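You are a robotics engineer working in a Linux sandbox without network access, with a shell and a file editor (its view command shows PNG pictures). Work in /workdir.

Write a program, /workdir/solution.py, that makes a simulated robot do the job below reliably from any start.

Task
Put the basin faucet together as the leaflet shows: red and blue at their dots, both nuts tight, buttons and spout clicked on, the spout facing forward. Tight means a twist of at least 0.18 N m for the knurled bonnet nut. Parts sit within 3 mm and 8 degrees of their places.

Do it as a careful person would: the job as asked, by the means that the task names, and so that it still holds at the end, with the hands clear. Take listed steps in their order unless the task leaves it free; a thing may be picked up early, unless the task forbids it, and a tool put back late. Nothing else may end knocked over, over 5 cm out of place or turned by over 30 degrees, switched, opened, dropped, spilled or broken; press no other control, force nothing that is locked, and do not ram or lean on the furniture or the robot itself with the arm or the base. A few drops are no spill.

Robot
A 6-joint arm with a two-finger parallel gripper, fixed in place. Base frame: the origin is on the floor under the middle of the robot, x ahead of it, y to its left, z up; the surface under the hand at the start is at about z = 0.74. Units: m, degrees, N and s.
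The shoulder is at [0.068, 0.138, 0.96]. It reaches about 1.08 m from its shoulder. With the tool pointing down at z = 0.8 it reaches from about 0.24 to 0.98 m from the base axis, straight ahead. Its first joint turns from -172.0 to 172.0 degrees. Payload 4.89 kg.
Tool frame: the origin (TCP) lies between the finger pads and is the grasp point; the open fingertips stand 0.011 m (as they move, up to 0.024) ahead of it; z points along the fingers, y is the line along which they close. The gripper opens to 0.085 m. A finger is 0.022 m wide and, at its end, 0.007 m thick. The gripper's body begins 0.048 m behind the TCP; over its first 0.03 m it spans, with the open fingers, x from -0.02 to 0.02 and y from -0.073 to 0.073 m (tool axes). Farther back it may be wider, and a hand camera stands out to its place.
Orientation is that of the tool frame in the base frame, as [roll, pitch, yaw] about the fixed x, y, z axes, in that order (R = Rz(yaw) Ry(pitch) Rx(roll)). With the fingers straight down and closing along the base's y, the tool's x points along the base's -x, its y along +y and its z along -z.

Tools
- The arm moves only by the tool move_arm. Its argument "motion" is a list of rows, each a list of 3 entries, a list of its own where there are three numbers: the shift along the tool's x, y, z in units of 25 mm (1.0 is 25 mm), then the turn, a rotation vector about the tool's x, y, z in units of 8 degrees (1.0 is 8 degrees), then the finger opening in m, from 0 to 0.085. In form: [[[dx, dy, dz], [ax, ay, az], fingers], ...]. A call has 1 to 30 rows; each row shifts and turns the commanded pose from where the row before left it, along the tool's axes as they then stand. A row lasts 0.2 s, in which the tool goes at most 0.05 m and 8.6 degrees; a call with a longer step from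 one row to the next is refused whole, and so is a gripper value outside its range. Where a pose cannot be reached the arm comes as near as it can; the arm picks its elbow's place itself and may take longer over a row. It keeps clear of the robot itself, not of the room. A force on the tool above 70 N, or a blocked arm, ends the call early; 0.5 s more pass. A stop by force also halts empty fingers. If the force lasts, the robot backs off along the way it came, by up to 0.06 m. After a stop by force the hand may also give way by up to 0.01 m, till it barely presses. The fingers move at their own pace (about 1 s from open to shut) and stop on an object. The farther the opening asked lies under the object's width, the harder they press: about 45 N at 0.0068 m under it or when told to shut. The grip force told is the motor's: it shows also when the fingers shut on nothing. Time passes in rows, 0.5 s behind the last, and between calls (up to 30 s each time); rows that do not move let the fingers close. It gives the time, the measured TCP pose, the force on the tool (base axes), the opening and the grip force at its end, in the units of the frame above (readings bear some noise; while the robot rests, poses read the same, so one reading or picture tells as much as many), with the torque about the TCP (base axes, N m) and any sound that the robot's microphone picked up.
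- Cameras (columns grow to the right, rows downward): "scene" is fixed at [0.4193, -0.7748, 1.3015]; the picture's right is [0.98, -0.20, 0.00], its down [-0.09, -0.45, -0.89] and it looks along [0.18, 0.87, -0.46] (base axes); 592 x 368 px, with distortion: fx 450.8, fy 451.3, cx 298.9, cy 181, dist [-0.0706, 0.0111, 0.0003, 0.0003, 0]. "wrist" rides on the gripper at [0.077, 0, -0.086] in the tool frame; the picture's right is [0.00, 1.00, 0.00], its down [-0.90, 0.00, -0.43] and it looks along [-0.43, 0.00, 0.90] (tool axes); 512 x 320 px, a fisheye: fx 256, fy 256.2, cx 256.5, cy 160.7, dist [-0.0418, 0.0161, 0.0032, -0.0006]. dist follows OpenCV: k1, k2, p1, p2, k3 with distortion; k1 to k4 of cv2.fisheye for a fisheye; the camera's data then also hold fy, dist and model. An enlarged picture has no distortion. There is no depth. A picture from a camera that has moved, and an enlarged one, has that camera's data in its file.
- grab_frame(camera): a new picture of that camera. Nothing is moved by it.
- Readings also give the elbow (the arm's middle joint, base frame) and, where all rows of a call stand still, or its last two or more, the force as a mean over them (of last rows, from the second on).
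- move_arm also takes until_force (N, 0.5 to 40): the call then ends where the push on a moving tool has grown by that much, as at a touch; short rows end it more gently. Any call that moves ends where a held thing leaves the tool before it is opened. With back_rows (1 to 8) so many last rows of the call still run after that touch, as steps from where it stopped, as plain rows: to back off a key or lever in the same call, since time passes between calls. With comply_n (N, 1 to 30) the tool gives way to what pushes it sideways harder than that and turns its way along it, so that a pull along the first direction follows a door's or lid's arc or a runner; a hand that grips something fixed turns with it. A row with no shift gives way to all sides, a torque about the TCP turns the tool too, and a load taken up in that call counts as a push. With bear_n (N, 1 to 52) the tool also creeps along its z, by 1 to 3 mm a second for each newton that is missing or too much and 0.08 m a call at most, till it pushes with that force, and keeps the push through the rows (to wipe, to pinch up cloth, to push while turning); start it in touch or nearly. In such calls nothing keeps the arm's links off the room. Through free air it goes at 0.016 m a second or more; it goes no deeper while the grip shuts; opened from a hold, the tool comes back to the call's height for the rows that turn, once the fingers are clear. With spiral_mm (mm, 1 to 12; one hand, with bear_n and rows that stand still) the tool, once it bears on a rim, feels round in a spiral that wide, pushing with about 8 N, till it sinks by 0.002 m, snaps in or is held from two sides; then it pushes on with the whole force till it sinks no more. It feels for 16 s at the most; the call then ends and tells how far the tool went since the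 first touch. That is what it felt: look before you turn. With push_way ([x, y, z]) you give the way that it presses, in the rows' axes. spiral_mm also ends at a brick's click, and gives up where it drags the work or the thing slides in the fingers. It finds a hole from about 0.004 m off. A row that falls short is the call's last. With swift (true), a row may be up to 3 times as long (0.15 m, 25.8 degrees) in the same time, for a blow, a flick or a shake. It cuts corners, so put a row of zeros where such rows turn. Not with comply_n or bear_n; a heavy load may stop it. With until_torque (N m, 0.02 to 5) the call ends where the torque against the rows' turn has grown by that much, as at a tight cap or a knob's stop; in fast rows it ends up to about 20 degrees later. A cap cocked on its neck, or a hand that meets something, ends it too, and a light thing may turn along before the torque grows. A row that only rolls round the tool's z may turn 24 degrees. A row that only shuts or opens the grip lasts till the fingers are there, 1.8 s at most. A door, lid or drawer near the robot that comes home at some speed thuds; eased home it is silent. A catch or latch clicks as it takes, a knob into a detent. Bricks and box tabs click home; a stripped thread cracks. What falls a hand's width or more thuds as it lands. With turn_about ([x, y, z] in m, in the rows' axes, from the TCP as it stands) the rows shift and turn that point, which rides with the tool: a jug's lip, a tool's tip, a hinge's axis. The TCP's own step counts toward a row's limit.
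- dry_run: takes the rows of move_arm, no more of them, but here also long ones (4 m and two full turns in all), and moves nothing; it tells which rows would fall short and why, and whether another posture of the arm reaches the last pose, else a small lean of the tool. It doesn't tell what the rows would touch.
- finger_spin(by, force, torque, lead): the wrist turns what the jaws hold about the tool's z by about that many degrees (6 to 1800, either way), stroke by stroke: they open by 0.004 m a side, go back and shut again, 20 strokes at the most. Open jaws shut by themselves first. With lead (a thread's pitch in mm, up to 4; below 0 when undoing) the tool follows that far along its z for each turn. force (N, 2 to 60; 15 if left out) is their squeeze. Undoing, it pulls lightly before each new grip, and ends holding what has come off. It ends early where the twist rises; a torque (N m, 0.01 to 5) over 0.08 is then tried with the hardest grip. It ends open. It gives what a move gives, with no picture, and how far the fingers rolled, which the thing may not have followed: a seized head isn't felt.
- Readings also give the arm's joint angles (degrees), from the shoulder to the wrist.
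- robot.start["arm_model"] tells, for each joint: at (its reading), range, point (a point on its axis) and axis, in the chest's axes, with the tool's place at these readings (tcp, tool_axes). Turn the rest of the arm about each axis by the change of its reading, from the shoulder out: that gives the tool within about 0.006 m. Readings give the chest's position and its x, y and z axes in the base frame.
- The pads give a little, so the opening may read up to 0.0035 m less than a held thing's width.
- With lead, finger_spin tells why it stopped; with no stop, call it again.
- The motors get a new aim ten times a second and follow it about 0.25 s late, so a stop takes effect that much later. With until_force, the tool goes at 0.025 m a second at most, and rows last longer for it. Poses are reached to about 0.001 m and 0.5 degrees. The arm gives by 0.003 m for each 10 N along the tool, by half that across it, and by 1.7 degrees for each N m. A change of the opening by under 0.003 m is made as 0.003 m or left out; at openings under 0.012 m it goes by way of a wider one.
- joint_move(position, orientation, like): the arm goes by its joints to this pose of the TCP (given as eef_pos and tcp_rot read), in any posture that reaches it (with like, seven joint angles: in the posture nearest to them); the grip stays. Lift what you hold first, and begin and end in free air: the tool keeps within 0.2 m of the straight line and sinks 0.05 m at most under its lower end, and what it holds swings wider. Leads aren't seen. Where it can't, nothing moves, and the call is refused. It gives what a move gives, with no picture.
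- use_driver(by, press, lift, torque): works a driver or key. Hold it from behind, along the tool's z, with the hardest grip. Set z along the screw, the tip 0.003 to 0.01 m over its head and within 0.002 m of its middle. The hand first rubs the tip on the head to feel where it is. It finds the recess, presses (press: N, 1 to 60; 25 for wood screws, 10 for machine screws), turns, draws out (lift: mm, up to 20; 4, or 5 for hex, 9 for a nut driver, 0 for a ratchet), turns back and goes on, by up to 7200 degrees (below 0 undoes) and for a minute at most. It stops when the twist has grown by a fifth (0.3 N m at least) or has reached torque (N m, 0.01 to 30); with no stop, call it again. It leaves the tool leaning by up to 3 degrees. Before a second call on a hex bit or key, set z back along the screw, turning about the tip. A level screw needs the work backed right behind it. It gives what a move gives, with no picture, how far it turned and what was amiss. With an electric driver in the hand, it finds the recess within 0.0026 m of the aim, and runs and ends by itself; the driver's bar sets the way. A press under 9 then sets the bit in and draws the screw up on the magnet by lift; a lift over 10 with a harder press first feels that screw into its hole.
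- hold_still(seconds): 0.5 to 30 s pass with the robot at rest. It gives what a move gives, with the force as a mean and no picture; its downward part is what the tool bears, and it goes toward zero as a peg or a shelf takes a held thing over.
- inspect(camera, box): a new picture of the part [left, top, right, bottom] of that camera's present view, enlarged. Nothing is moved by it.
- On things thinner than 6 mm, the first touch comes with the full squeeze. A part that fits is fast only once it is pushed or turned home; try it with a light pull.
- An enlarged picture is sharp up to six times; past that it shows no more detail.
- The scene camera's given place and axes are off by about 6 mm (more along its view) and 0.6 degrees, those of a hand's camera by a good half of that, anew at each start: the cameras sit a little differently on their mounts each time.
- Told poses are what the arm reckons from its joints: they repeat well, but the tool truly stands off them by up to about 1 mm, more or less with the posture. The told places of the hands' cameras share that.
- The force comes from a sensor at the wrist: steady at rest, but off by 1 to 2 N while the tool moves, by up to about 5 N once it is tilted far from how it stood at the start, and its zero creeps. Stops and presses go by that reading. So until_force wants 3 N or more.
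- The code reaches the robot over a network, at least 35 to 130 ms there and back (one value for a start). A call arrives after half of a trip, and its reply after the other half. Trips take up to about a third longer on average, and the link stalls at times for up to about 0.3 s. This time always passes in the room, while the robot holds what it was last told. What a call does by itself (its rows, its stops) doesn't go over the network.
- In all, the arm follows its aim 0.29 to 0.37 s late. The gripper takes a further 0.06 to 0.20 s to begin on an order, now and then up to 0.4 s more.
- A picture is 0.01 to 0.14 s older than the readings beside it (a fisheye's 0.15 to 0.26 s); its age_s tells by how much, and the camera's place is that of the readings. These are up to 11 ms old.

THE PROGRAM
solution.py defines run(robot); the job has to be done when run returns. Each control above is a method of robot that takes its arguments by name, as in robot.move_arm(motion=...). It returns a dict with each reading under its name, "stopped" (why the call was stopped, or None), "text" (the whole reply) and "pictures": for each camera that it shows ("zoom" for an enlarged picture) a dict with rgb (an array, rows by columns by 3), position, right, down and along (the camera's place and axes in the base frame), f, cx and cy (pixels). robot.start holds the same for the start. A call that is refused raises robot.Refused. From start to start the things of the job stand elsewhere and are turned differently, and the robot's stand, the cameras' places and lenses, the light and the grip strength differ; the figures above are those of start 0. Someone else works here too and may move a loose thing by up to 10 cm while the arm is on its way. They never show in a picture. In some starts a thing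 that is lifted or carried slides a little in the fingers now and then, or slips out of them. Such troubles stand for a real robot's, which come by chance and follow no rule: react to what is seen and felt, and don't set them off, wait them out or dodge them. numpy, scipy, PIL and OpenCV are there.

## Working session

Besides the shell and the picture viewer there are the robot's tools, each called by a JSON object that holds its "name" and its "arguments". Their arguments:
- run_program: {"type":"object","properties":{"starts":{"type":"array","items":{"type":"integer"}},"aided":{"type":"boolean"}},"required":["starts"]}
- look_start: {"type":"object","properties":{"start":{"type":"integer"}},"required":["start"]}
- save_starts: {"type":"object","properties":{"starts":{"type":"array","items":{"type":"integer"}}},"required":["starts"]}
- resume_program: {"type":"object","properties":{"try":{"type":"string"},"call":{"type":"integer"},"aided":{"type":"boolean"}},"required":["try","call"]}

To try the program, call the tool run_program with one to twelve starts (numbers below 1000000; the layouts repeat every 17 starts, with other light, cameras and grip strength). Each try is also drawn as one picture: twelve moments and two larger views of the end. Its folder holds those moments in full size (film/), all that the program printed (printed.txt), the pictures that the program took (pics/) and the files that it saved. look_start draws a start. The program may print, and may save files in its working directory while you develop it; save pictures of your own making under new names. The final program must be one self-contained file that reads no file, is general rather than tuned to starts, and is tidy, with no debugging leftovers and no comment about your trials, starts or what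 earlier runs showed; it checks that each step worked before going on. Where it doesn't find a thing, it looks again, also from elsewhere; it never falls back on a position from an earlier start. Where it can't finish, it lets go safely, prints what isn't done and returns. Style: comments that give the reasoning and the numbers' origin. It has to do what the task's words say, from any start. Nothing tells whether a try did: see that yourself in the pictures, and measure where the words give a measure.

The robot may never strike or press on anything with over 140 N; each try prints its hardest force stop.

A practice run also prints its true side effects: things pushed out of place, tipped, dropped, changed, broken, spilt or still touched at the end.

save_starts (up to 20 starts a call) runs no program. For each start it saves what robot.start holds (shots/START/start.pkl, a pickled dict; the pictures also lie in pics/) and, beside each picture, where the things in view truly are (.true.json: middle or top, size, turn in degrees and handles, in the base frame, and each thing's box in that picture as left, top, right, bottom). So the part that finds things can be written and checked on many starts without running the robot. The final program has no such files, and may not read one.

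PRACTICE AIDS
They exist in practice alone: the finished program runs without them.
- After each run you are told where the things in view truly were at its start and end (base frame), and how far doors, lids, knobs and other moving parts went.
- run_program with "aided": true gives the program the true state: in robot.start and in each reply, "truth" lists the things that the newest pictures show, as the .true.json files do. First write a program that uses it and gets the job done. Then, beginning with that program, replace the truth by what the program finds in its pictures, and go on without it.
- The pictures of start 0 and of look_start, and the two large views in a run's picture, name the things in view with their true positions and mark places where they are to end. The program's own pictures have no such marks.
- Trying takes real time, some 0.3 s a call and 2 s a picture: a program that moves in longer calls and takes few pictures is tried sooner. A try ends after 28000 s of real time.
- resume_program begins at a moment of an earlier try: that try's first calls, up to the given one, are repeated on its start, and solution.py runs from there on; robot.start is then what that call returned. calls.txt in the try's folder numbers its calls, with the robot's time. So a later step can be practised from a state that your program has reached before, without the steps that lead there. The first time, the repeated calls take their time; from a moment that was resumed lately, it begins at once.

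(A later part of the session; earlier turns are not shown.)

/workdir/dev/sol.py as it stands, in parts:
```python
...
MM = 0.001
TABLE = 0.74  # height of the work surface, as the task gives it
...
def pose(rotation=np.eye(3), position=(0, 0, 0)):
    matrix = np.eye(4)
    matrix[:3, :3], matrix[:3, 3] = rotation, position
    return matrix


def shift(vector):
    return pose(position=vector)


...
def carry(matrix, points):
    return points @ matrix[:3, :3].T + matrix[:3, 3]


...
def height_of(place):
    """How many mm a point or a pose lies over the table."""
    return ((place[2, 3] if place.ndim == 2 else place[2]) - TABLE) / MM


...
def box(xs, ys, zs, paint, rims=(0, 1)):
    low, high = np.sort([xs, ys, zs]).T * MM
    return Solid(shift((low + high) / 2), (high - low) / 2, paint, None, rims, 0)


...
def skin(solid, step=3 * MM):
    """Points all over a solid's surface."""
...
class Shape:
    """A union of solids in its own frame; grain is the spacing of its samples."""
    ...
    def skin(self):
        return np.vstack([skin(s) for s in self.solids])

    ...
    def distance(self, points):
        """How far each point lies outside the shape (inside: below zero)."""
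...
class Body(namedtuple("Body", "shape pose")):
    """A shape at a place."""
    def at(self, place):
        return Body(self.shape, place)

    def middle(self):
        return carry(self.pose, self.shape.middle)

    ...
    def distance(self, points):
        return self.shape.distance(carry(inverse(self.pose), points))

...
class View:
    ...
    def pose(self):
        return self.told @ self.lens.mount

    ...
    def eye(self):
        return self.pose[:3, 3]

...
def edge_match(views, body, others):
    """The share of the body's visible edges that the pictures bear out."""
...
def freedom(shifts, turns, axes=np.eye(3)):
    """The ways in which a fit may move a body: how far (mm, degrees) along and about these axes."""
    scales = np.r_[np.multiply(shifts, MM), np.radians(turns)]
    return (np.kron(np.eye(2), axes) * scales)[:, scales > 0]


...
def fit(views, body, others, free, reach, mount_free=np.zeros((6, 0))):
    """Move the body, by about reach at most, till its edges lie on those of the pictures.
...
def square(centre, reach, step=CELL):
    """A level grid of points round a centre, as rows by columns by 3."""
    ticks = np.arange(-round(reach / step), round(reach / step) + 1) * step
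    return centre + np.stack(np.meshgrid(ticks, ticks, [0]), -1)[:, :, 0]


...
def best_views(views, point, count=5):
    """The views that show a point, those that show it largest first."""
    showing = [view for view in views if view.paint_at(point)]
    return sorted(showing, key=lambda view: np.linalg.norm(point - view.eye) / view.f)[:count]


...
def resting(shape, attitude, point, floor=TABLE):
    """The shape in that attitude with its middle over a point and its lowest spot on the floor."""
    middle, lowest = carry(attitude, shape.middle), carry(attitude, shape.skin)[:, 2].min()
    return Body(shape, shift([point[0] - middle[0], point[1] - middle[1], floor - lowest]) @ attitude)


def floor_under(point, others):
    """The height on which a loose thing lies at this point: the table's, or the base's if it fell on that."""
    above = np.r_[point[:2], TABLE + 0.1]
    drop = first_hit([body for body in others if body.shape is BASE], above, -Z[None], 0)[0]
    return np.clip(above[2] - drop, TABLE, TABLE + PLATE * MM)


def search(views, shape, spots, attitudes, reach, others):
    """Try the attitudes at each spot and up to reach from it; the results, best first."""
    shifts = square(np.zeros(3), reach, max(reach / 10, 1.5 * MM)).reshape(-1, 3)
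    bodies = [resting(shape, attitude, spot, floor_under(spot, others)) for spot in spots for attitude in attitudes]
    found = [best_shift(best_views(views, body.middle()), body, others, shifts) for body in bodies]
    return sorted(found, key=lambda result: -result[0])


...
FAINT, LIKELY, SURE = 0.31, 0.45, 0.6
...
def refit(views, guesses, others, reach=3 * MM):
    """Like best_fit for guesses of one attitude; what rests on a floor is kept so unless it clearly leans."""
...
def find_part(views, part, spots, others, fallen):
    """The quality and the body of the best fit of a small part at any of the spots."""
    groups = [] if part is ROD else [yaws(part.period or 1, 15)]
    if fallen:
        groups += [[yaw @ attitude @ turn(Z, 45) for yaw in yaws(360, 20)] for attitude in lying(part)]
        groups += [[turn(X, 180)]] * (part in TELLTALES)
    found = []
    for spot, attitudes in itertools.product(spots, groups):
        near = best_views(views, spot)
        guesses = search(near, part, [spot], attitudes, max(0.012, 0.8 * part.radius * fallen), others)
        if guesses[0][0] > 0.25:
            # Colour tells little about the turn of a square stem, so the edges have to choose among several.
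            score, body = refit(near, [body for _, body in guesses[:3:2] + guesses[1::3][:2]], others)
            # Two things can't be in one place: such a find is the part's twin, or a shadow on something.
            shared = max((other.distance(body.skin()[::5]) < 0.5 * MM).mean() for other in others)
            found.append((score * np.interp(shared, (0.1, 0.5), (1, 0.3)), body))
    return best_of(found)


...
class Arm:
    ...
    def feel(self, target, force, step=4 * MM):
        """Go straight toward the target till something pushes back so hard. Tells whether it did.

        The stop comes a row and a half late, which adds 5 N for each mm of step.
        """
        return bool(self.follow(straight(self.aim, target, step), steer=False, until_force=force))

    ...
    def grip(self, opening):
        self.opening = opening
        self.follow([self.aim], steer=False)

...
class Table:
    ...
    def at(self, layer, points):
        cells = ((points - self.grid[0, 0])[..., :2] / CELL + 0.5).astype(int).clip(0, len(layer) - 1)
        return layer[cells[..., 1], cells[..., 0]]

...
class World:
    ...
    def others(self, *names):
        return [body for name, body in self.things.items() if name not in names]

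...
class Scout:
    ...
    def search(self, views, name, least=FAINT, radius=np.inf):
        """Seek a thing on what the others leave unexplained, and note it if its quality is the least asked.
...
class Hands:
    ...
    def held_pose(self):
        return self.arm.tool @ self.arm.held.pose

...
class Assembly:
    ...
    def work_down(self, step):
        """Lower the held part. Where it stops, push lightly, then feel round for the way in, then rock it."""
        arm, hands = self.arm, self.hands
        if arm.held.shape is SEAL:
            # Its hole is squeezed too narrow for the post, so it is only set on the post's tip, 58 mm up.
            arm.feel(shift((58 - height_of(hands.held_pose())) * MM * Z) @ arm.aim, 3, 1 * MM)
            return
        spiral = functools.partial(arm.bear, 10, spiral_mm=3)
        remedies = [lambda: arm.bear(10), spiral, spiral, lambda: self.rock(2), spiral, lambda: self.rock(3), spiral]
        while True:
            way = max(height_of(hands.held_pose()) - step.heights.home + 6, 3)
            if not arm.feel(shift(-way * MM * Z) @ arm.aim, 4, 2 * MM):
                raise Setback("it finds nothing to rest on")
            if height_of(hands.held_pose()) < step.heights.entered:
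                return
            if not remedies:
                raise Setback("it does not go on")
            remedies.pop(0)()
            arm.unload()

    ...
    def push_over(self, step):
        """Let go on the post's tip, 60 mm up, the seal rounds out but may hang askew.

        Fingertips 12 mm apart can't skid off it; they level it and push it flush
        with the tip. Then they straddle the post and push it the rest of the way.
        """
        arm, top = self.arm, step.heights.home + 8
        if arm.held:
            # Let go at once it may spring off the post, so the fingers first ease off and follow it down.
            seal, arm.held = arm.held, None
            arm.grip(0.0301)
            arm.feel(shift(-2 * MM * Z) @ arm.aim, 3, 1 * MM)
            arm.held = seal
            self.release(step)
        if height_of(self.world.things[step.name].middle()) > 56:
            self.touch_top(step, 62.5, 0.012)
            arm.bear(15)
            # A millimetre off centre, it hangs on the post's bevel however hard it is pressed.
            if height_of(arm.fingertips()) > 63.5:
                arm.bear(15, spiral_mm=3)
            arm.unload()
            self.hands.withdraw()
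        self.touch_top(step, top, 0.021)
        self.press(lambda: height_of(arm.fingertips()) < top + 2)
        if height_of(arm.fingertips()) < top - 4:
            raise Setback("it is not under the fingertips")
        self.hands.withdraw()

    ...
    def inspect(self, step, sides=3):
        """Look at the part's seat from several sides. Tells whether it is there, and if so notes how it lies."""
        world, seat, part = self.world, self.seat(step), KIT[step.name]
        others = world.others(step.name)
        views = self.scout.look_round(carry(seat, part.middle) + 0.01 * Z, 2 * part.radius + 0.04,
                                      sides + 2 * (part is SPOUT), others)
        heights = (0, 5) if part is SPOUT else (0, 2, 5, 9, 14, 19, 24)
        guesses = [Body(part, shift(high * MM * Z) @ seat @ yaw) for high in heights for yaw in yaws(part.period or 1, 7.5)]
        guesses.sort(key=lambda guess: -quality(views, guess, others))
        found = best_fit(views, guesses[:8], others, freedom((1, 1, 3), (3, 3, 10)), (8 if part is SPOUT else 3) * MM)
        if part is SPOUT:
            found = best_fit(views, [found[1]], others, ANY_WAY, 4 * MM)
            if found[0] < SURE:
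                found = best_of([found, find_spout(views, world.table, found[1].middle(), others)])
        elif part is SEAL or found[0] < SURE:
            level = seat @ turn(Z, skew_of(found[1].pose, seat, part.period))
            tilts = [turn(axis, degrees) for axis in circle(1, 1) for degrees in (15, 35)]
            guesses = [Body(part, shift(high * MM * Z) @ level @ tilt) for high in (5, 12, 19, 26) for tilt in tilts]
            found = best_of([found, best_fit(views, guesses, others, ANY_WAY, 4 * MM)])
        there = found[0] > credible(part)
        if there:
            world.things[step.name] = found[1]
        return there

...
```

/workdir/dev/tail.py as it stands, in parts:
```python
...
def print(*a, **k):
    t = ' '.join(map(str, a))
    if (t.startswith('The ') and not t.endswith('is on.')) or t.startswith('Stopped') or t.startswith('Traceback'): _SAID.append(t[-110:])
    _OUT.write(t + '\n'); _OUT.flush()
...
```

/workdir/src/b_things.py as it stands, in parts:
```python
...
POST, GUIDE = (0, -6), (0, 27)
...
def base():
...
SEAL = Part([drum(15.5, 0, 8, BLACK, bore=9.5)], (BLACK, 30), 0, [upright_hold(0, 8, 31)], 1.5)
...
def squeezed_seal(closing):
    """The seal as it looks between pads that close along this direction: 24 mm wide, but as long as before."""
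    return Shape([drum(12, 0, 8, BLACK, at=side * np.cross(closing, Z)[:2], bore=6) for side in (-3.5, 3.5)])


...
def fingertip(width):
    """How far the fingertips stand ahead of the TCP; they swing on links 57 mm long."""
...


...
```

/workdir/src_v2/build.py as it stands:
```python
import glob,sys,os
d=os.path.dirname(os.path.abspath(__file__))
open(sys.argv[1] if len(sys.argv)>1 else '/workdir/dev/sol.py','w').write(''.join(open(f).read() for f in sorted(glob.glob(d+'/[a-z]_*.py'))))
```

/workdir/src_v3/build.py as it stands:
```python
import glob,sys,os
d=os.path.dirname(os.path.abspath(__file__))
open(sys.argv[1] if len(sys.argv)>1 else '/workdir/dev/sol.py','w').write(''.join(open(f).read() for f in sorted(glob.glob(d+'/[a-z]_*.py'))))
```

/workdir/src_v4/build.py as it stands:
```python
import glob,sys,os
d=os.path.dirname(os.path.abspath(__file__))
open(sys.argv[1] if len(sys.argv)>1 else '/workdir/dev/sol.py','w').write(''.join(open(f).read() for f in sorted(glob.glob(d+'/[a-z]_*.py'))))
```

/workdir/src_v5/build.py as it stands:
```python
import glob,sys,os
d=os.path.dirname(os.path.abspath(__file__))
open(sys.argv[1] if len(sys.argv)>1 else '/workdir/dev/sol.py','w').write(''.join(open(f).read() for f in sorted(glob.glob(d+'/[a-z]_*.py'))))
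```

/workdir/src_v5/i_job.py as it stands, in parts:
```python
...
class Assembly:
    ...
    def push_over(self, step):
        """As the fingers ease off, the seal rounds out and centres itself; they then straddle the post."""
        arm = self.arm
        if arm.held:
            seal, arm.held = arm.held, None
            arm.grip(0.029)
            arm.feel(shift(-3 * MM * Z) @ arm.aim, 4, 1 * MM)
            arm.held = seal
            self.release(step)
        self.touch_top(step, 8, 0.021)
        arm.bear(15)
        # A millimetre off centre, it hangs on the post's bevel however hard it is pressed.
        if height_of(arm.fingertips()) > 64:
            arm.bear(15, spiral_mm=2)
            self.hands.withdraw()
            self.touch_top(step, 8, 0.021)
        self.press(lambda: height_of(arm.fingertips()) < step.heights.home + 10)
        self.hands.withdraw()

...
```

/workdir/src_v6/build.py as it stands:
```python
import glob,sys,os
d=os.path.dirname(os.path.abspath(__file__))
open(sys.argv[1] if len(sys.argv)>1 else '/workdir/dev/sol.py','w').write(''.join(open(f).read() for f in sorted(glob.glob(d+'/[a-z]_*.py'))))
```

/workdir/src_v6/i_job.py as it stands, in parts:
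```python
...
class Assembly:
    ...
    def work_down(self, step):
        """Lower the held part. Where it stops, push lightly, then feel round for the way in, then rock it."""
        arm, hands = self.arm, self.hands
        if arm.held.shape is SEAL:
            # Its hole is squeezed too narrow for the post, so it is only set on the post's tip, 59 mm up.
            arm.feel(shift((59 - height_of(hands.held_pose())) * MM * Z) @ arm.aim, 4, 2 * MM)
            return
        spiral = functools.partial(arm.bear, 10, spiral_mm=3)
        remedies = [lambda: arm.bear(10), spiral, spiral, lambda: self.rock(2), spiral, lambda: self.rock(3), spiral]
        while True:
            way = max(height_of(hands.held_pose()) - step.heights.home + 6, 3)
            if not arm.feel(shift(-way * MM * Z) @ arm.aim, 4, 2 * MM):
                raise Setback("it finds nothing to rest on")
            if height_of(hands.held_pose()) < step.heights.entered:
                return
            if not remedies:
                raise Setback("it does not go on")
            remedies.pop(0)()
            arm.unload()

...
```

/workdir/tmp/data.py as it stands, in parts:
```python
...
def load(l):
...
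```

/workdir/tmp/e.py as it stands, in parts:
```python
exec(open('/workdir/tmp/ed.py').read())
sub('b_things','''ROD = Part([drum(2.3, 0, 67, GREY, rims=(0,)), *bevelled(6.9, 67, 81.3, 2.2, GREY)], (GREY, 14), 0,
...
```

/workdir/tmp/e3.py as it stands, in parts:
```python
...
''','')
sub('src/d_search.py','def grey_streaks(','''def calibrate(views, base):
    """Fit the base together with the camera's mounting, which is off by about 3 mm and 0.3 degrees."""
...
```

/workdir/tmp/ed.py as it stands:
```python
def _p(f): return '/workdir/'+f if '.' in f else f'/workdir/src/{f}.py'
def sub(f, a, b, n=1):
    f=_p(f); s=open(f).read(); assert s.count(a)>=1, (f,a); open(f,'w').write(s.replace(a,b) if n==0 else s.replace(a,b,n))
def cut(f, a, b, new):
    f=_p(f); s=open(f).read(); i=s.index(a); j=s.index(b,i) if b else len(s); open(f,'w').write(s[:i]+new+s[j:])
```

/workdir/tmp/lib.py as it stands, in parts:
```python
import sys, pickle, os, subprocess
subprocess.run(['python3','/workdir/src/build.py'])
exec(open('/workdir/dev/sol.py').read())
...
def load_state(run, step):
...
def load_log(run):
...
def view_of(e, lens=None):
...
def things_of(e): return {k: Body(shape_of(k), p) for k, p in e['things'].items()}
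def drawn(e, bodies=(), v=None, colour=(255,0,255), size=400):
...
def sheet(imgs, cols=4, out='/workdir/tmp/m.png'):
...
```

{"name": "run_program", "arguments": {"starts": [291,298,302,304,307], "aided": true}}

```text
start 291: the program ran to its end; ended at 4744 s after 2137 calls; force stops 0; side effects: none; picture: runs/059_start291/film.png
truly, at the start (base frame, m): red valve cartridge middle [0.746, 0.441, 0.77], turned 50.0 degrees; chrome valve cover middle [0.095, 0.629, 0.76], turned -65.0 degrees; cross handle middle [0.193, 0.44, 0.748], turned -142.0 degrees; blue valve cartridge middle [0.347, 0.767, 0.77], turned 100.0 degrees; chrome valve cover middle [0.604, 0.535, 0.76], turned -89.0 degrees; cross handle middle [0.705, 0.237, 0.748], turned -93.0 degrees; black spout seal middle [0.609, 0.274, 0.744], turned 139.0 degrees; drain lift rod middle [0.262, 0.671, 0.793], turned -25.0 degrees; knurled bonnet nut middle [0.071, 0.443, 0.748], turned 78.0 degrees; red index button middle [0.248, 0.546, 0.746], turned 127.0 degrees; knurled bonnet nut middle [0.678, 0.489, 0.748], turned -30.0 degrees; blue index button middle [0.534, 0.526, 0.746], turned -132.0 degrees; faucet spout middle [0.366, 0.614, 0.76], turned -26.0 degrees; spout rest middle [0.338, 0.635, 0.768], turned -25.0 degrees
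truly, at the end (base frame, m): red valve cartridge middle [0.746, 0.441, 0.77], turned 50.0 degrees; chrome valve cover middle [0.095, 0.629, 0.76], turned -65.0 degrees; cross handle middle [0.193, 0.44, 0.748], turned -142.0 degrees; blue valve cartridge middle [0.347, 0.767, 0.77], turned 100.0 degrees; chrome valve cover middle [0.604, 0.535, 0.76], turned -89.0 degrees; cross handle middle [0.705, 0.237, 0.748], turned -93.0 degrees; black spout seal middle [0.452, 0.448, 0.799], turned 147.0 degrees; drain lift rod middle [0.262, 0.671, 0.793], turned -25.0 degrees; knurled bonnet nut middle [0.071, 0.443, 0.748], turned 78.0 degrees; red index button middle [0.248, 0.546, 0.746], turned 127.0 degrees; knurled bonnet nut middle [0.678, 0.489, 0.748], turned -30.0 degrees; blue index button middle [0.534, 0.526, 0.746], turned -132.0 degrees; faucet spout middle [0.366, 0.614, 0.76], turned -26.0 degrees; spout rest middle [0.338, 0.635, 0.768], turned -25.0 degrees; leaflet middle [0.76, 0.69, 0.873], turned -19.0 degrees
C[0.1 1.5] h59 ok | D[0.1 1.5] h61 ok | it is nowhere  | it is nowhere  | it is nowhere  | it is nowhere  | it is nowhere  | it is nowhere  | it is nowhere  | it is nowhere 
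The seal: it is nowhere to be seen.; The seal: it is nowhere to be seen.; The seal: it is nowhere to be seen.; The seal: it is nowhere to be seen.; The seal: it is nowhere to be seen.; The seal: it is nowhere to be seen.; The seal: it is nowhere to be seen.; The seal: it is nowhere to be seen.; nt
    raise Setback(f"the {step.name} could not be put on")
<run_path>.Setback: the seal could not be put on

END mounted 0 t 4744.0 calls 2137 pics 701 cpu 1527

start 298: the program ran to its end; ended at 3847 s after 1866 calls; force stops 0; side effects: none; picture: runs/059_start298/film.png
truly, at the start (base frame, m): red valve cartridge middle [0.284, 0.563, 0.77], turned -164.0 degrees; chrome valve cover middle [-0.06, 0.652, 0.76], turned -138.0 degrees; cross handle middle [-0.037, 0.897, 0.748], turned 157.0 degrees; blue valve cartridge middle [0.08, 0.625, 0.77], turned 141.0 degrees; chrome valve cover middle [0.638, 0.775, 0.76], turned 37.0 degrees; cross handle middle [0.528, 0.574, 0.748], turned 142.0 degrees; black spout seal middle [0.059, 0.735, 0.744], turned -149.0 degrees; drain lift rod middle [0.05, 0.803, 0.793], turned 7.0 degrees; knurled bonnet nut middle [-0.045, 0.543, 0.748], turned 24.0 degrees; knurled bonnet nut middle [0.594, 0.672, 0.748], turned -96.0 degrees; blue index button middle [0.536, 0.794, 0.746], turned 100.0 degrees; faucet spout middle [0.232, 0.804, 0.759], turned -20.0 degrees
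truly, at the end (base frame, m): red valve cartridge middle [0.284, 0.563, 0.77], turned -164.0 degrees; chrome valve cover middle [-0.06, 0.652, 0.76], turned -138.0 degrees; cross handle middle [-0.037, 0.897, 0.748], turned 157.0 degrees; blue valve cartridge middle [0.08, 0.625, 0.77], turned 141.0 degrees; chrome valve cover middle [0.638, 0.775, 0.76], turned 37.0 degrees; cross handle middle [0.528, 0.574, 0.748], turned 142.0 degrees; black spout seal middle [0.235, 0.67, 0.774], turned -11.0 degrees; drain lift rod middle [0.05, 0.803, 0.793], turned 7.0 degrees; knurled bonnet nut middle [-0.045, 0.543, 0.748], turned 24.0 degrees; red index button middle [0.119, 0.723, 0.746], turned 32.0 degrees; knurled bonnet nut middle [0.594, 0.672, 0.748], turned -96.0 degrees; blue index button middle [0.536, 0.794, 0.746], turned 100.0 degrees; faucet spout middle [0.232, 0.804, 0.759], turned -20.0 degrees; spout rest middle [0.134, 0.813, 0.768], turned 7.0 degrees
C[ 0.8 -0.4] h59 ok | D[ 0.8 -0.2] h60 ok | C[ 1.5 -0.6] h59 ok | D[ 1.5 -0.6] h60 ok | C[0.  1.1] h60 FELL [1 0 0] | it is nowhere  | it is nowhere  | it is nowhere  | it is nowhere  | it is nowhere 
The seal: it is nowhere to be seen.; The seal: it is nowhere to be seen.; The seal: it is nowhere to be seen.; The seal: it is nowhere to be seen.; The seal: it is nowhere to be seen.; The seal: it is nowhere to be seen.; The seal: it is nowhere to be seen.; The seal: it is nowhere to be seen.; nt
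    raise Setback(f"the {step.name} could not be put on")
<run_path>.Setback: the seal could not be put on

END mounted 0 t 3846.9 calls 1866 pics 601 cpu 1066

start 302: the program ran to its end; ended at 974 s after 474 calls; force stops 0; side effects: none; picture: runs/059_start302/film.png
truly, at the start (base frame, m): red valve cartridge middle [0.557, 0.372, 0.77], turned 71.0 degrees; chrome valve cover middle [-0.058, 0.61, 0.76], turned 91.0 degrees; cross handle middle [0.064, 0.765, 0.748], turned -97.0 degrees; blue valve cartridge middle [0.358, 0.405, 0.77], turned 134.0 degrees; chrome valve cover middle [0.835, 0.58, 0.76], turned 167.0 degrees; cross handle middle [0.702, 0.246, 0.748], turned 64.0 degrees; black spout seal middle [0.789, 0.475, 0.744], turned -74.0 degrees; drain lift rod middle [0.243, 0.66, 0.793], turned -4.0 degrees; knurled bonnet nut middle [0.224, 0.361, 0.748], turned -160.0 degrees; red index button middle [0.274, 0.75, 0.746], turned 11.0 degrees; knurled bonnet nut middle [0.72, 0.384, 0.748], turned 125.0 degrees; blue index button middle [0.587, 0.643, 0.746], turned 132.0 degrees; faucet spout middle [0.341, 0.678, 0.776], turned 158.0 degrees; spout rest middle [0.327, 0.654, 0.768], turned -4.0 degrees
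truly, at the end (base frame, m): red valve cartridge middle [0.557, 0.372, 0.77], turned 71.0 degrees; chrome valve cover middle [-0.058, 0.61, 0.76], turned 91.0 degrees; cross handle middle [0.064, 0.765, 0.748], turned -97.0 degrees; blue valve cartridge middle [0.358, 0.405, 0.77], turned 134.0 degrees; chrome valve cover middle [0.835, 0.58, 0.76], turned 167.0 degrees; cross handle middle [0.702, 0.246, 0.748], turned 64.0 degrees; black spout seal middle [0.403, 0.498, 0.779], turned -144.0 degrees; drain lift rod middle [0.243, 0.66, 0.793], turned -4.0 degrees; knurled bonnet nut middle [0.224, 0.361, 0.748], turned -160.0 degrees; red index button middle [0.274, 0.75, 0.746], turned 11.0 degrees; knurled bonnet nut middle [0.72, 0.384, 0.748], turned 125.0 degrees; blue index button middle [0.587, 0.643, 0.746], turned 132.0 degrees; faucet spout middle [0.341, 0.678, 0.776], turned 158.0 degrees; spout rest middle [0.327, 0.654, 0.768], turned -4.0 degrees
C[-1.  -0.1] h59 ok | it can't be ma | it slipped out | D[1.4 0.3] h59 ok | C[-1.3 -0.3] h58 ok | D[-1.3 -0.3] h59 ok | it can't be ma | D[-0.7  0.9] h60 ok | it slipped out | D[0.9 1.1] h60 ok

END mounted 1 t 973.9 calls 474 pics 112 cpu 258

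start 304: the program ran to its end; ended at 392 s after 198 calls; force stops 0; side effects: none; picture: runs/059_start304/film.png
truly, at the start (base frame, m): red valve cartridge middle [0.938, 0.239, 0.77], turned -41.0 degrees; chrome valve cover middle [0.397, 0.398, 0.76], turned 50.0 degrees; cross handle middle [0.408, 0.585, 0.748], turned 15.0 degrees; blue valve cartridge middle [0.307, 0.604, 0.77], turned 16.0 degrees; chrome valve cover middle [0.883, 0.316, 0.76], turned 110.0 degrees; cross handle middle [0.692, 0.089, 0.748], turned -167.0 degrees; black spout seal middle [0.5, 0.563, 0.744], turned -119.0 degrees; drain lift rod middle [0.603, 0.511, 0.793], turned -36.0 degrees; knurled bonnet nut middle [0.378, 0.276, 0.748], turned -81.0 degrees; red index button middle [0.488, 0.435, 0.746], turned -101.0 degrees; knurled bonnet nut middle [0.872, 0.075, 0.748], turned 150.0 degrees; blue index button middle [0.87, 0.252, 0.746], turned 47.0 degrees; faucet spout middle [0.696, 0.569, 0.758], turned 16.0 degrees
truly, at the end (base frame, m): red valve cartridge middle [0.938, 0.239, 0.77], turned -41.0 degrees; chrome valve cover middle [0.397, 0.398, 0.76], turned 50.0 degrees; cross handle middle [0.408, 0.585, 0.748], turned 15.0 degrees; blue valve cartridge middle [0.307, 0.604, 0.77], turned 16.0 degrees; chrome valve cover middle [0.883, 0.316, 0.76], turned 110.0 degrees; cross handle middle [0.692, 0.089, 0.748], turned -167.0 degrees; black spout seal middle [0.66, 0.262, 0.779], turned 137.0 degrees; drain lift rod middle [0.603, 0.511, 0.793], turned -36.0 degrees; knurled bonnet nut middle [0.378, 0.276, 0.748], turned -81.0 degrees; red index button middle [0.488, 0.435, 0.746], turned -101.0 degrees; knurled bonnet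 nut middle [0.872, 0.075, 0.748], turned 150.0 degrees; blue index button middle [0.87, 0.252, 0.746], turned 47.0 degrees; faucet spout middle [0.696, 0.569, 0.758], turned 16.0 degrees; spout rest middle [0.671, 0.461, 0.768], turned -36.0 degrees; leaflet middle [1.025, 0.446, 0.873], turned -36.0 degrees
it is no longe | D[ 0.7 -0.6] h60 ok | it slipped out

END mounted 1 t 392.3 calls 198 pics 55 cpu 148

start 307: the program ran to its end; ended at 2586 s after 1283 calls; force stops 0; side effects: none; picture: runs/059_start307/film.png
truly, at the start (base frame, m): red valve cartridge middle [0.465, 0.527, 0.77], turned 21.0 degrees; chrome valve cover middle [0.314, 0.857, 0.76], turned 149.0 degrees; cross handle middle [0.371, 0.429, 0.748], turned -3.0 degrees; blue valve cartridge middle [0.241, 0.566, 0.77], turned -153.0 degrees; chrome valve cover middle [0.745, 0.634, 0.76], turned 161.0 degrees; cross handle middle [0.813, 0.458, 0.748], turned 50.0 degrees; black spout seal middle [0.667, 0.484, 0.744], turned -124.0 degrees; drain lift rod middle [0.404, 0.798, 0.793], turned -5.0 degrees; knurled bonnet nut middle [0.187, 0.701, 0.748], turned 145.0 degrees; red index button middle [0.403, 0.55, 0.746], turned 152.0 degrees; knurled bonnet nut middle [0.922, 0.597, 0.748], turned -37.0 degrees; blue index button middle [0.798, 0.551, 0.746], turned 16.0 degrees; faucet spout middle [0.443, 0.863, 0.758], turned 70.0 degrees
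truly, at the end (base frame, m): red valve cartridge middle [0.465, 0.527, 0.77], turned 21.0 degrees; chrome valve cover middle [0.314, 0.857, 0.76], turned 149.0 degrees; cross handle middle [0.371, 0.429, 0.748], turned -3.0 degrees; blue valve cartridge middle [0.241, 0.566, 0.77], turned -153.0 degrees; chrome valve cover middle [0.745, 0.634, 0.76], turned 161.0 degrees; cross handle middle [0.813, 0.458, 0.748], turned 50.0 degrees; black spout seal middle [0.56, 0.586, 0.793], turned -143.0 degrees; drain lift rod middle [0.404, 0.798, 0.793], turned -5.0 degrees; knurled bonnet nut middle [0.187, 0.701, 0.748], turned 145.0 degrees; red index button middle [0.403, 0.55, 0.746], turned 152.0 degrees; knurled bonnet nut middle [0.922, 0.597, 0.748], turned -37.0 degrees; blue index button middle [0.798, 0.551, 0.746], turned 16.0 degrees; faucet spout middle [0.443, 0.863, 0.758], turned 70.0 degrees; spout rest middle [0.488, 0.79, 0.768], turned -5.0 degrees; leaflet middle [0.843, 0.873, 0.873], turned -13.0 degrees
C[ 0.9 -0.4] h59 ok | D[ 0.9 -0.4] h57 ok | C[0.8 0.5] h59 ok | it slipped out | C[0.4 1.2] h63 ok | it slipped out | C[0.9 0.9] h59 ok | it can't be ma | C[-1.   0.5] h58 ok | it slipped out
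The seal: it is nowhere to be seen.; The seal: it is nowhere to be seen.; The seal: it is nowhere to be seen.; The seal: it is nowhere to be seen.; The seal: it is nowhere to be seen.; The seal: it is nowhere to be seen.; The seal: it is nowhere to be seen.; The seal: it is nowhere to be seen.; nt
    raise Setback(f"the {step.name} could not be put on")
<run_path>.Setback: the seal could not be put on

END mounted 0 t 2586.1 calls 1283 pics 398 cpu 787
```

```bash
cd /workdir; cat > tmp/t2.py <<'EOF'
exec(open('/workdir/tmp/lib.py').read())
ims=[]
for run,sel in (('059_start298',lambda L:L[14:17]+L[:3]),('059_start291',lambda L:L[3:7]+L[:2]),('059_start307',lambda L:L[10:13]+L[3:6])):
    L = pickle.load(open(f'/workdir/runs/{run}/log0.pkl','rb'))
    L = [e for e in L[24:] if not e['ctx']]
    for e in sel(L):
        ims.append(drawn(e, size=220))
sheet(ims,6)
EOF
python3 tmp/t2.py; grep -E "feel:14.*held|left the tool|fit check_held" runs/059_start302/trace.txt | cut -c1-110 | head -24
```

```text
 178.4 #84 p27 feel:14 -> False held@[384.04  46.31  48.7 ] F[ 0.  -0.3 -0.4] w0.0248 g1.7  
            fit check_held (0.633,<None [402.07 497.99  75.04] up1.00 yaw19>)
            fit check_held (0.641,<None [402.16 497.68  74.34] up1.00 yaw19>)
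 203.7 #102 p31  feel:14 -> False held@[  0.29  -5.65 104.74] F[-0.2  0.  -0.6] w0.0248 g1.6  
 247.8 #118 p34 feel:14 -> False held@[384.52  46.18  48.7 ] F[ 0.  -0.1  0.1] w0.0241 g0.1  
            fit check_held (0.115,<None [401.46 497.24  74.69] up1.00 yaw19>)
            fit check_held (0.121,<None [401.38 497.23  69.36] up1.00 yaw19>)
 258.8 #123 p35  feel:14 -> False held@[  0.41  -7.32 120.3 ] F[-0.2  0.  -0.2] w0.0241 g0.1  
 302.0 #139 p38 feel:14 -> False held@[384.89  46.6   49.  ] F[-0.2 -0.3 -0.4] w0.0248 g1.7  
            !! move_arm None stopped in row 1: the held thing left the tool; the commanded pose is now the mea
 358.9 #170 p46 feel:14 -> False held@[381.44  45.06  50.  ] F[-0.2 -0.4 -0.1] w0.0244 g2.3  
            fit check_held (0.59,<None [402.57 496.97  75.55] up1.00 yaw19>)
            fit check_held (0.631,<None [402.48 497.19  74.53] up1.00 yaw19>)
 388.6 #192 p51  feel:14 -> False held@[  0.08  -5.62 105.15] F[-0.2 -0.5 -0.2] w0.0248 g1.9  
 432.2 #208 p54 feel:14 -> False held@[380.31  44.76  49.4 ] F[-0.5  0.   0.1] w0.0248 g1.3  
            fit check_held (0.632,<None [401.85 500.82  75.44] up1.00 yaw19>)
            fit check_held (0.645,<None [401.77 500.96  75.06] up1.00 yaw19>)
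 457.8 #226 p58  feel:14 -> False held@[ -0.1   -5.59 105.24] F[-0.2  0.  -0.1] w0.0248 g1.8  
 500.9 #242 p61 feel:14 -> False held@[378.88  44.06  49.  ] F[0. 0. 0.] w0.0224 g3.2  
            fit check_held (0.541,<None [401.07 498.97  75.75] up1.00 yaw19>)
            fit check_held (0.549,<None [401.01 499.11  75.18] up1.00 yaw19>)
 530.8 #264 p66  feel:14 -> False held@[ -0.26  -6.42 104.75] F[-0.4 -0.4 -0.4] w0.0241 g1.7  
 574.0 #280 p69 feel:14 -> False held@[379.35  44.84  48.9 ] F[-0.3 -0.2  0. ] w0.0244 g2.0  
            fit check_held (0.175,<None [401.05 499.01  75.33] up1.00 yaw19>)
```

View /workdir/tmp/m.png

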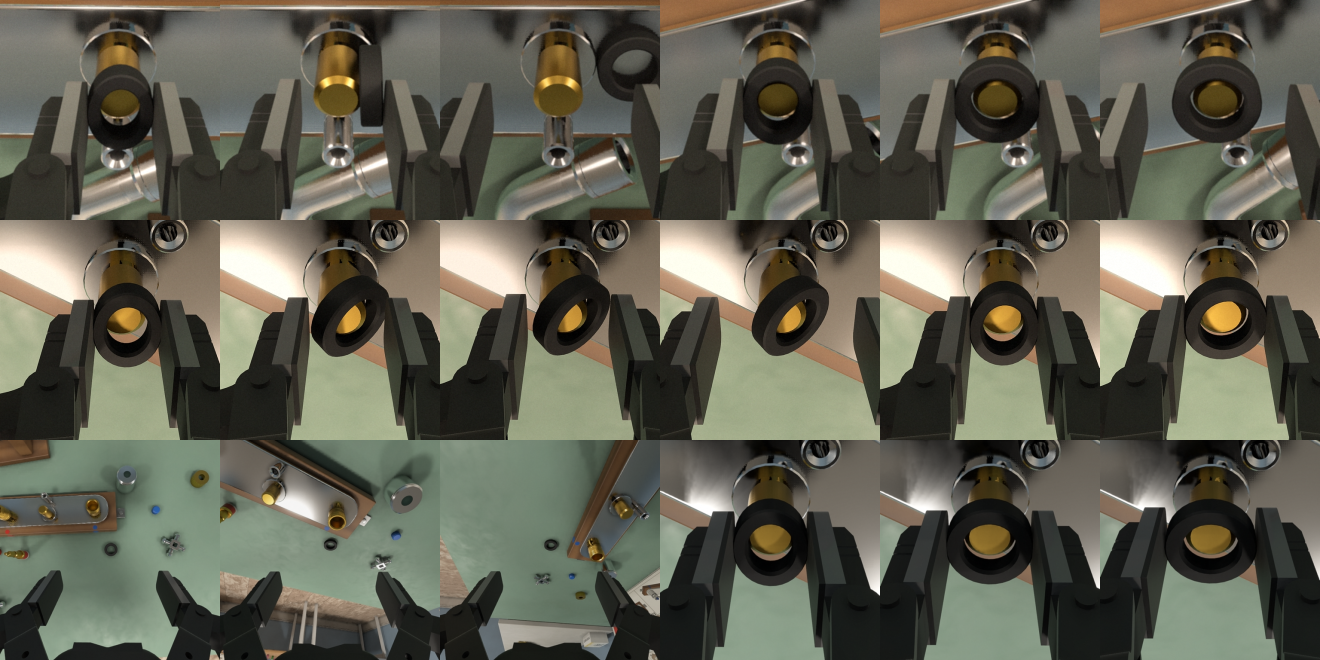

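```bash
cd /workdir; grep -c "The seal: it can't be made\|The seal: it slipped" runs/04[258]*/trace.txt | grep -v ":0"; cat > tmp/t3.py <<'EOF'
exec(open('/workdir/tmp/lib.py').read())
import glob
for d in sorted(glob.glob('/workdir/runs/052*')+glob.glob('/workdir/runs/048*')):
    run=os.path.basename(d); L=load_log(run)
    for e in L:
        if e['ctx'] and e['ctx'][-1].startswith('check_held') and 'seal' not in e['things'] and 0.02<e['w']<0.027 and 'spout' in e['things']:
            T=things_of(e); base=T['base']; v=view_of(e)
            held=Body(squeezed_seal(e['held'][1,:3]), e['tool']@e['held'])
            post=carry(base.pose,np.r_[POST,60]*MM)
            if np.linalg.norm(held.middle()-post)>0.03: continue
            b=fit([v],base,[held],freedom((1,1,0),(0,0,0)),2*MM)
            pads=fit([v],Body(Shape([box((-10.6, 10.6), (side * e['w']*500, side * (e['w']*500+1.7)), (fingertip(e['w'])/MM-37, fingertip(e['w'])/MM+0.7), 0) for side in (-1, 1)], grain=1), e['tool']),[held],freedom((0,1,0),(0,0,0),e['tool'][:3,:3]),1.5*MM)
            s=fit([v],held,[],freedom((1,1,0),(0,0,0)),2*MM)
            A=e['tool'][:3,:2]
            print(run, 'post', (b.middle()-base.middle())@A*1e3, 'seal', (s.middle()-held.middle())@A*1e3, 'rel', (s.middle()-held.middle()-b.middle()+base.middle())@A*1e3, round(edge_match([v],b,[held]),2))
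EOF
python3 tmp/t3.py
```

```text
runs/042_start217/trace.txt:1
runs/048_start273/trace.txt:2
runs/048_start275/trace.txt:1
048_start272 post [-0.49  0.11] seal [ 0.52 -0.47] rel [ 1.01 -0.58] 0.69
048_start273 post [-0.26  0.13] seal [0.28 0.17] rel [0.53 0.05] 0.68
048_start275 post [-0.59 -0.03] seal [ 0.06 -0.06] rel [ 0.65 -0.04] 0.64
048_start276 post [-0.64 -0.16] seal [-0.01 -0.06] rel [0.63 0.1 ] 0.54
048_start279 post [-0.82  0.19] seal [0.08 0.26] rel [0.9  0.07] 0.47
048_start280 post [-0.37 -0.05] seal [-0.93  0.08] rel [-0.56  0.14] 0.63
048_start281 post [-0.8  -0.04] seal [-0.35 -0.65] rel [ 0.45 -0.61] 0.68
048_start282 post [0.6  0.21] seal [ 0.9  -0.01] rel [ 0.29 -0.22] 0.64
048_start283 post [-0.62 -0.08] seal [ 0.2  -0.07] rel [0.83 0.01] 0.6
048_start284 post [-0.73 -0.2 ] seal [0.25 0.01] rel [0.98 0.21] 0.65
048_start285 post [0.28 0.23] seal [-0.48  0.35] rel [-0.76  0.12] 0.64
048_start287 post [0.56 0.02] seal [ 0.31 -0.07] rel [-0.25 -0.09] 0.52
052_start290 post [0.56 0.13] seal [ 0.41 -0.05] rel [-0.14 -0.18] 0.7
052_start291 post [0.22 0.18] seal [0.45 0.16] rel [ 0.23 -0.02] 0.6
052_start292 post [ 0.13 -0.05] seal [-0.93  0.03] rel [-1.06  0.08] 0.69
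052_start292 post [-0.38 -0.2 ] seal [-0.53  0.08] rel [-0.14  0.28] 0.63
052_start293 post [-0.01 -0.13] seal [0.85 0.11] rel [0.86 0.24] 0.64
052_start294 post [0.19 0.08] seal [0.53 0.22] rel [0.34 0.14] 0.6
052_start295 post [ 0.48 -0.33] seal [-0.34 -0.61] rel [-0.82 -0.28] 0.74
052_start296 post [0.41 0.02] seal [0.08 0.32] rel [-0.33  0.3 ] 0.69
052_start297 post [-0.48 -0.06] seal [-0.97  0.1 ] rel [-0.49  0.16] 0.59
052_start298 post [-0.43 -0.15] seal [-0.51 -0.58] rel [-0.08 -0.43] 0.53
052_start299 post [0.19 0.3 ] seal [-0.22 -0.13] rel [-0.41 -0.44] 0.65
052_start300 post [-0.54 -0.02] seal [-0.66 -0.14] rel [-0.12 -0.12] 0.59
052_start301 post [ 0.19 -0.02] seal [0.24 0.19] rel [0.05 0.21] 0.6
052_start301 post [-0.24  0.16] seal [-0.01 -0.23] rel [ 0.23 -0.39] 0.72
```

```bash
cd /workdir; cat > tmp/e1.py <<'EOF'
exec(open('/workdir/tmp/ed.py').read())
sub('i_job', '''tip, 58 mm up.
            arm.feel(shift((58 - height_of(hands.held_pose())) * MM * Z) @ arm.aim, 3, 1 * MM)
''', '''tip, 59 mm up.
            arm.feel(shift((59 - height_of(hands.held_pose())) * MM * Z) @ arm.aim, 4, 2 * MM)
''')
sub('i_job', '''            arm.grip(0.0301)
            arm.feel(shift(-2 * MM * Z) @ arm.aim, 3, 1 * MM)
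''', '''            arm.grip(0.029)
            arm.feel(shift(-2.5 * MM * Z) @ arm.aim, 3, 1 * MM)
''')
EOF
python3 tmp/e1.py; grep -B1 -E "confirm:seal -> False|search:seal,0.31" runs/059_start298/trace.txt | grep -v "^--\|search:seal,0.6" | cut -c1-140 | head -18; for r in 291 307; do grep -B2 -E "inspect:seal -> False" runs/059_start$r/trace.txt | head -3| cut -c1-140; done
```

```text
 549.3 #282 p73 search:seal,0.31,0.2 -> 0.479 <seal [238.02 659.31  45.5 ] up0.00 yaw170 err[  3.  -10.7  11.5]>
            fit refit (0.482,<seal [229.9  659.95  44.73] up-0.01 yaw128 err[ -5.1 -10.1  10.7]>)
 607.0 #300 p79 confirm:seal -> False <seal [238.02 659.31  45.5 ] up0.00 yaw170 err[  3.  -10.7  11.5]>
 662.5 #339 p92 search:seal,0.31,inf -> 0.599 <seal [237.3  658.32  45.5 ] up0.00 yaw-178 err[  2.3 -11.7  11.5]>
            fit refit (0.502,<seal [237.7  659.31  45.07] up-0.00 yaw-177 err[  2.7 -10.7  11.1]>)
 711.2 #357 p98 confirm:seal -> False <seal [237.3  658.32  45.5 ] up0.00 yaw-178 err[  2.3 -11.7  11.5]>
 738.5 #372 p103 search:seal,0.31,0.2 -> 0.511 <seal [277.37 729.91  15.5 ] up0.00 yaw-173 err[ 42.4  59.9 -18.5]>
            fit refit (0.555,<seal [265.93 728.16  15.37] up0.00 yaw-171 err[ 30.9  58.2 -18.6]>)
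 790.3 #390 p109 confirm:seal -> False <seal [277.37 729.91  15.5 ] up0.00 yaw-173 err[ 42.4  59.9 -18.5]>
 817.4 #405 p114 search:seal,0.31,0.2 -> 0.498 <seal [236.38 659.54  45.5 ] up0.00 yaw167 err[  1.4 -10.5  11.5]>
            fit refit (0.477,<seal [247.32 663.81  45.11] up0.01 yaw105 err[12.3 -6.2 11.1]>)
 871.1 #423 p120 confirm:seal -> False <seal [236.38 659.54  45.5 ] up0.00 yaw167 err[  1.4 -10.5  11.5]>
 926.5 #462 p133 search:seal,0.31,inf -> 0.591 <seal [237.98 659.95  45.5 ] up0.00 yaw-170 err[  3.  -10.   11.5]>
            fit refit (0.498,<seal [238.22 658.85  45.46] up-0.01 yaw-170 err[  3.2 -11.1  11.5]>)
 978.9 #480 p139 confirm:seal -> False <seal [237.98 659.95  45.5 ] up0.00 yaw-170 err[  3.  -10.   11.5]>
1006.5 #495 p144 search:seal,0.31,0.2 -> 0.48 <seal [226.99 669.61  45.5 ] up0.00 yaw132 err[-8.  -0.4 11.5]>
            fit refit (0.527,<seal [241.8  662.14  45.02] up0.01 yaw-115 err[ 6.8 -7.9 11. ]>)
1063.6 #513 p150 confirm:seal -> False <seal [226.99 669.61  45.5 ] up0.00 yaw132 err[-8.  -0.4 11.5]>
            fit inspect (0.502,<seal [554.77 595.39  38.24] up1.00 yaw-102 err[ -5.2   9.4 -14.8]>)
            fit inspect (0.504,<seal [554.55 595.77  37.46] up0.84 yaw-109 err[ -5.5   9.8 -15.5]>)
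 640.8 #341 p84 inspect:seal -> False None
```

```bash
cd /workdir; cat > tmp/e1.py <<'EOF'
exec(open('/workdir/tmp/ed.py').read())
sub('d_search', '''            score, body = refit(near, [body for _, body in guesses[:3:2] + guesses[1::3][:2]], others)
''', '''            guesses = [body for _, body in guesses[:3:2] + guesses[1::3][:2]]
            # On the mirroring plate, with no table round the part, it tells as little about the place.
            if len(guesses) == 1 and floor_under(spot, others) > TABLE:
                guesses += [guesses[0].at(shift((place - guesses[0].middle()) * [1, 1, 0]) @ guesses[0].pose)
                            for place in square(spot, 0.015, 5 * MM).reshape(-1, 3)]
            score, body = refit(near, guesses, others)
''')
sub('i_job', "for degrees in (15, 35)]", "for degrees in (15, 35, 55, 75)[:2 + 2 * (part is SEAL)]]")
EOF
python3 tmp/e1.py; cat > tmp/t1.py <<'EOF'
exec(open('/workdir/tmp/lib.py').read())
import re, time
for run in sys.argv[1:]:
    L = [e for i in range(3) if os.path.exists(f'/workdir/runs/{run}/log{i}.pkl') for e in pickle.load(open(f'/workdir/runs/{run}/log{i}.pkl','rb'))]; j = load_state(run, 'seal')
    T = open(f'/workdir/runs/{run}/trace.txt').read()
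    ends = [(int(m.group(1)), m.group(2)) for m in re.finditer(r' p(\d+) +search:seal,0.31,(\S+)', T) if 30 < int(m.group(1)) < len(L)-6][:3]
    for p, rad in ends:
        n = 5 if rad == '0.2' else 11
        views = [view_of(e, j.scout.lens) for e in L[p-n:p]]
        j.world.things = things_of(L[p-1]); j.world.things.pop('seal', None)
        j.world.last_seen['seal'] = carry(j.world.things['base'].pose, np.r_[POST, 40]*MM)
        t0 = time.time(); s = j.scout.search(views, 'seal', FAINT, float(rad)); b = j.world.things.pop('seal', None)
        tr = [t for k, v in L[p-1]['truth'].items() if 'seal' in k for t in v][0]
        flat = resting(SEAL, np.eye(4), tr['centre'], TABLE+0.03)
        print(run, p, rad, round(s, 2), b and (b.middle() - tr['centre'])*1e3, b and b.pose[2,2].round(2), 'z', tr['centre'][2], 'true', round(refit(best_views(views, flat.middle()), [flat], j.world.others())[0],2), round(time.time()-t0), end=' | ')
        views = [view_of(e, j.scout.lens) for e in L[p:p+6]]; mid = things_of(L[p])['seal'].middle()
        s, b = find_part(views, SEAL, [mid], j.world.others(), True)
        print('close from', round(np.linalg.norm((mid-tr['centre'])[:2])*1e3), round(s,2), b and (b.middle() - tr['centre'])*1e3, 'true', round(refit(views, [flat], j.world.others())[0],2))
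EOF
python3 tmp/t1.py 059_start298 048_start276 > tmp/o1 & python3 tmp/t1.py 048_start275 052_start291 052_start298 > tmp/o2; wait; cat tmp/o1 tmp/o2
```

```text
059_start298 73 0.2 0.48 [  3.  -10.7  11.5] 0.0 z 0.774 true 0.71 30 | close from 11 0.47 [-5.63 -8.7  11.5 ] true 0.71
059_start298 92 inf 0.6 [  2.29 -11.7   11.5 ] 0.0 z 0.774 true 0.69 13 | close from 12 0.49 [-2.46 -9.27 11.5 ] true 0.69
059_start298 103 0.2 0.51 [ 42.37  59.91 -18.5 ] 0.0 z 0.774 true 0.74 15 | close from 73 0.55 [ 30.74  58.37 -18.5 ] true 0.89
048_start276 139 0.2 0.49 [-5.07 14.39 11.5 ] 0.0 z 0.774 true 0.71 38 | close from 131 0.33 [ 31.98 112.   -18.5 ] true 0.0
048_start276 157 inf 0.63 [-3.82 -9.13 11.5 ] 0.0 z 0.774 true 0.76 30 | close from 125 0.34 [ 54.29 131.84 -18.5 ] true 0.0
048_start276 168 0.2 0.51 [16.05 -2.32 11.5 ] 0.0 z 0.774 true 0.71 31 | close from 48 0 None true 0.52
048_start275 165 0.2 0.54 [ 0.43 -0.2  -0.  ] 1.0 z 0.774 true 0.67 22 | close from 17 0.35 [  8.35  12.5  -18.5 ] true 0.72
048_start275 183 inf 0.65 [ 3.66  0.88 -0.81] 0.94 z 0.774 true 0.71 18 | close from 14 0.29 [  0.98  12.48 -18.5 ] true 0.64
052_start291 54 0.2 0.47 [-9.08  1.03 11.5 ] 0.0 z 0.774 true 0.73 14 | close from 9 0.48 [ 5.43 -8.21 11.5 ] true 0.69
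052_start291 72 0.2 0.47 [-10.22   7.9   11.5 ] 0.0 z 0.774 true 0.71 27 | close from 13 0.38 [ 8.21  2.85 11.5 ] true 0.67
052_start298 45 0.2 0.48 [225.37 272.81  -0.5 ] 0.0 z 0.756 true 0.0 38 | close from 354 0.58 [210.01 270.73  -0.5 ] true 0.0
```

```bash
cd /workdir; cat > tmp/e1.py <<'EOF'
exec(open('/workdir/tmp/ed.py').read())
sub('d_search', "(other.distance(body.skin()[::5]) < 0.5 * MM)", "(other.distance(body.skin()[::5] + MM * Z) < 0.5 * MM)")
EOF
python3 tmp/e1.py; python3 src/build.py; sed -i "s/^subprocess.run(\['python3','\/workdir\/src\/build.py'\])/os.environ.get('NB') or subprocess.run(['python3','\/workdir\/src\/build.py'])/" tmp/lib.py; export NB=1 OMP_NUM_THREADS=1 OPENBLAS_NUM_THREADS=1; python3 tmp/t1.py 059_start298 048_start276 > tmp/o1 & python3 tmp/t1.py 048_start275 052_start291 > tmp/o2; wait; cat tmp/o1 tmp/o2; sed -i 's/if len(guesses) == 1 and floor_under/if 0 and floor_under/' dev/sol.py; echo without; python3 tmp/t1.py 059_start298 048_start276 > tmp/o1 & python3 tmp/t1.py 048_start275 052_start291 > tmp/o2; wait; cat tmp/o1 tmp/o2
```

```text
059_start298 73 0.2 0.48 [  3.  -10.7  11.5] 0.0 z 0.774 true 0.71 29 | close from 11 0.74 [-1.57  1.   -0.  ] true 0.71
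059_start298 92 inf 0.69 [-1.03 -2.61 -0.  ] 1.0 z 0.774 true 0.69 13 | close from 12 0.72 [-1.62 -0.39 -0.  ] true 0.69
059_start298 103 0.2 0.51 [ 42.37  59.91 -18.5 ] 0.0 z 0.774 true 0.74 15 | close from 73 0.55 [ 30.74  58.37 -18.5 ] true 0.89
048_start276 139 0.2 0.71 [-0.57 -0.49 -0.  ] 1.0 z 0.774 true 0.71 35 | close from 131 0.31 [ 31.98 112.   -18.5 ] true 0.0
048_start276 157 inf 0.76 [-1.55 -0.89 -0.  ] 1.0 z 0.774 true 0.76 27 | close from 125 0.34 [ 54.29 131.84 -18.5 ] true 0.0
048_start276 168 0.2 0.71 [-0.42 -0.31 -0.  ] 1.0 z 0.774 true 0.71 28 | close from 48 0 None true 0.52
048_start275 165 0.2 0.67 [ 0.43 -0.2  -0.  ] 1.0 z 0.774 true 0.67 21 | close from 17 0.35 [  8.35  12.5  -18.5 ] true 0.72
048_start275 183 inf 0.72 [-0.01 -1.37 -0.  ] 1.0 z 0.774 true 0.71 17 | close from 14 0.29 [  0.98  12.48 -18.5 ] true 0.64
052_start291 54 0.2 0.73 [-0.36  0.23 -0.  ] 1.0 z 0.774 true 0.73 14 | close from 9 0.69 [ 0.46 -0.09 -0.  ] true 0.69
052_start291 72 0.2 0.71 [-0.06  0.37 -0.  ] 1.0 z 0.774 true 0.71 25 | close from 13 0.67 [ 0.23 -0.17 -0.  ] true 0.67
without
059_start298 73 0.2 0.48 [  3.  -10.7  11.5] 0.0 z 0.774 true 0.71 13 | close from 11 0.48 [ 0.1  -7.28 -0.  ] true 0.71
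059_start298 92 inf 0.69 [-1.06 -2.42 -0.  ] 1.0 z 0.774 true 0.69 8 | close from 12 0.72 [-1.61 -0.35 -0.  ] true 0.69
059_start298 103 0.2 0.51 [ 42.37  59.91 -18.5 ] 0.0 z 0.774 true 0.74 9 | close from 73 0.55 [ 30.74  58.37 -18.5 ] true 0.89
048_start276 139 0.2 0.71 [-0.58 -0.5  -0.  ] 1.0 z 0.774 true 0.71 13 | close from 131 0.31 [ 31.98 112.   -18.5 ] true 0.0
048_start276 157 inf 0.76 [-1.56 -0.89 -0.  ] 1.0 z 0.774 true 0.76 10 | close from 125 0.34 [ 54.29 131.84 -18.5 ] true 0.0
048_start276 168 0.2 0.71 [-0.4  -0.31 -0.  ] 1.0 z 0.774 true 0.71 12 | close from 48 0 None true 0.52
048_start275 165 0.2 0.67 [ 0.43 -0.2  -0.  ] 1.0 z 0.774 true 0.67 10 | close from 17 0.35 [  8.35  12.5  -18.5 ] true 0.72
048_start275 183 inf 0.72 [-0.01 -1.37 -0.  ] 1.0 z 0.774 true 0.71 8 | close from 14 0.29 [  0.98  12.48 -18.5 ] true 0.64
052_start291 54 0.2 0.73 [-0.36  0.23 -0.  ] 1.0 z 0.774 true 0.73 8 | close from 9 0.69 [ 0.46 -0.09 -0.  ] true 0.69
052_start291 72 0.2 0.71 [-0.06  0.37 -0.  ] 1.0 z 0.774 true 0.71 11 | close from 13 0.67 [ 0.23 -0.19 -0.  ] true 0.67
```

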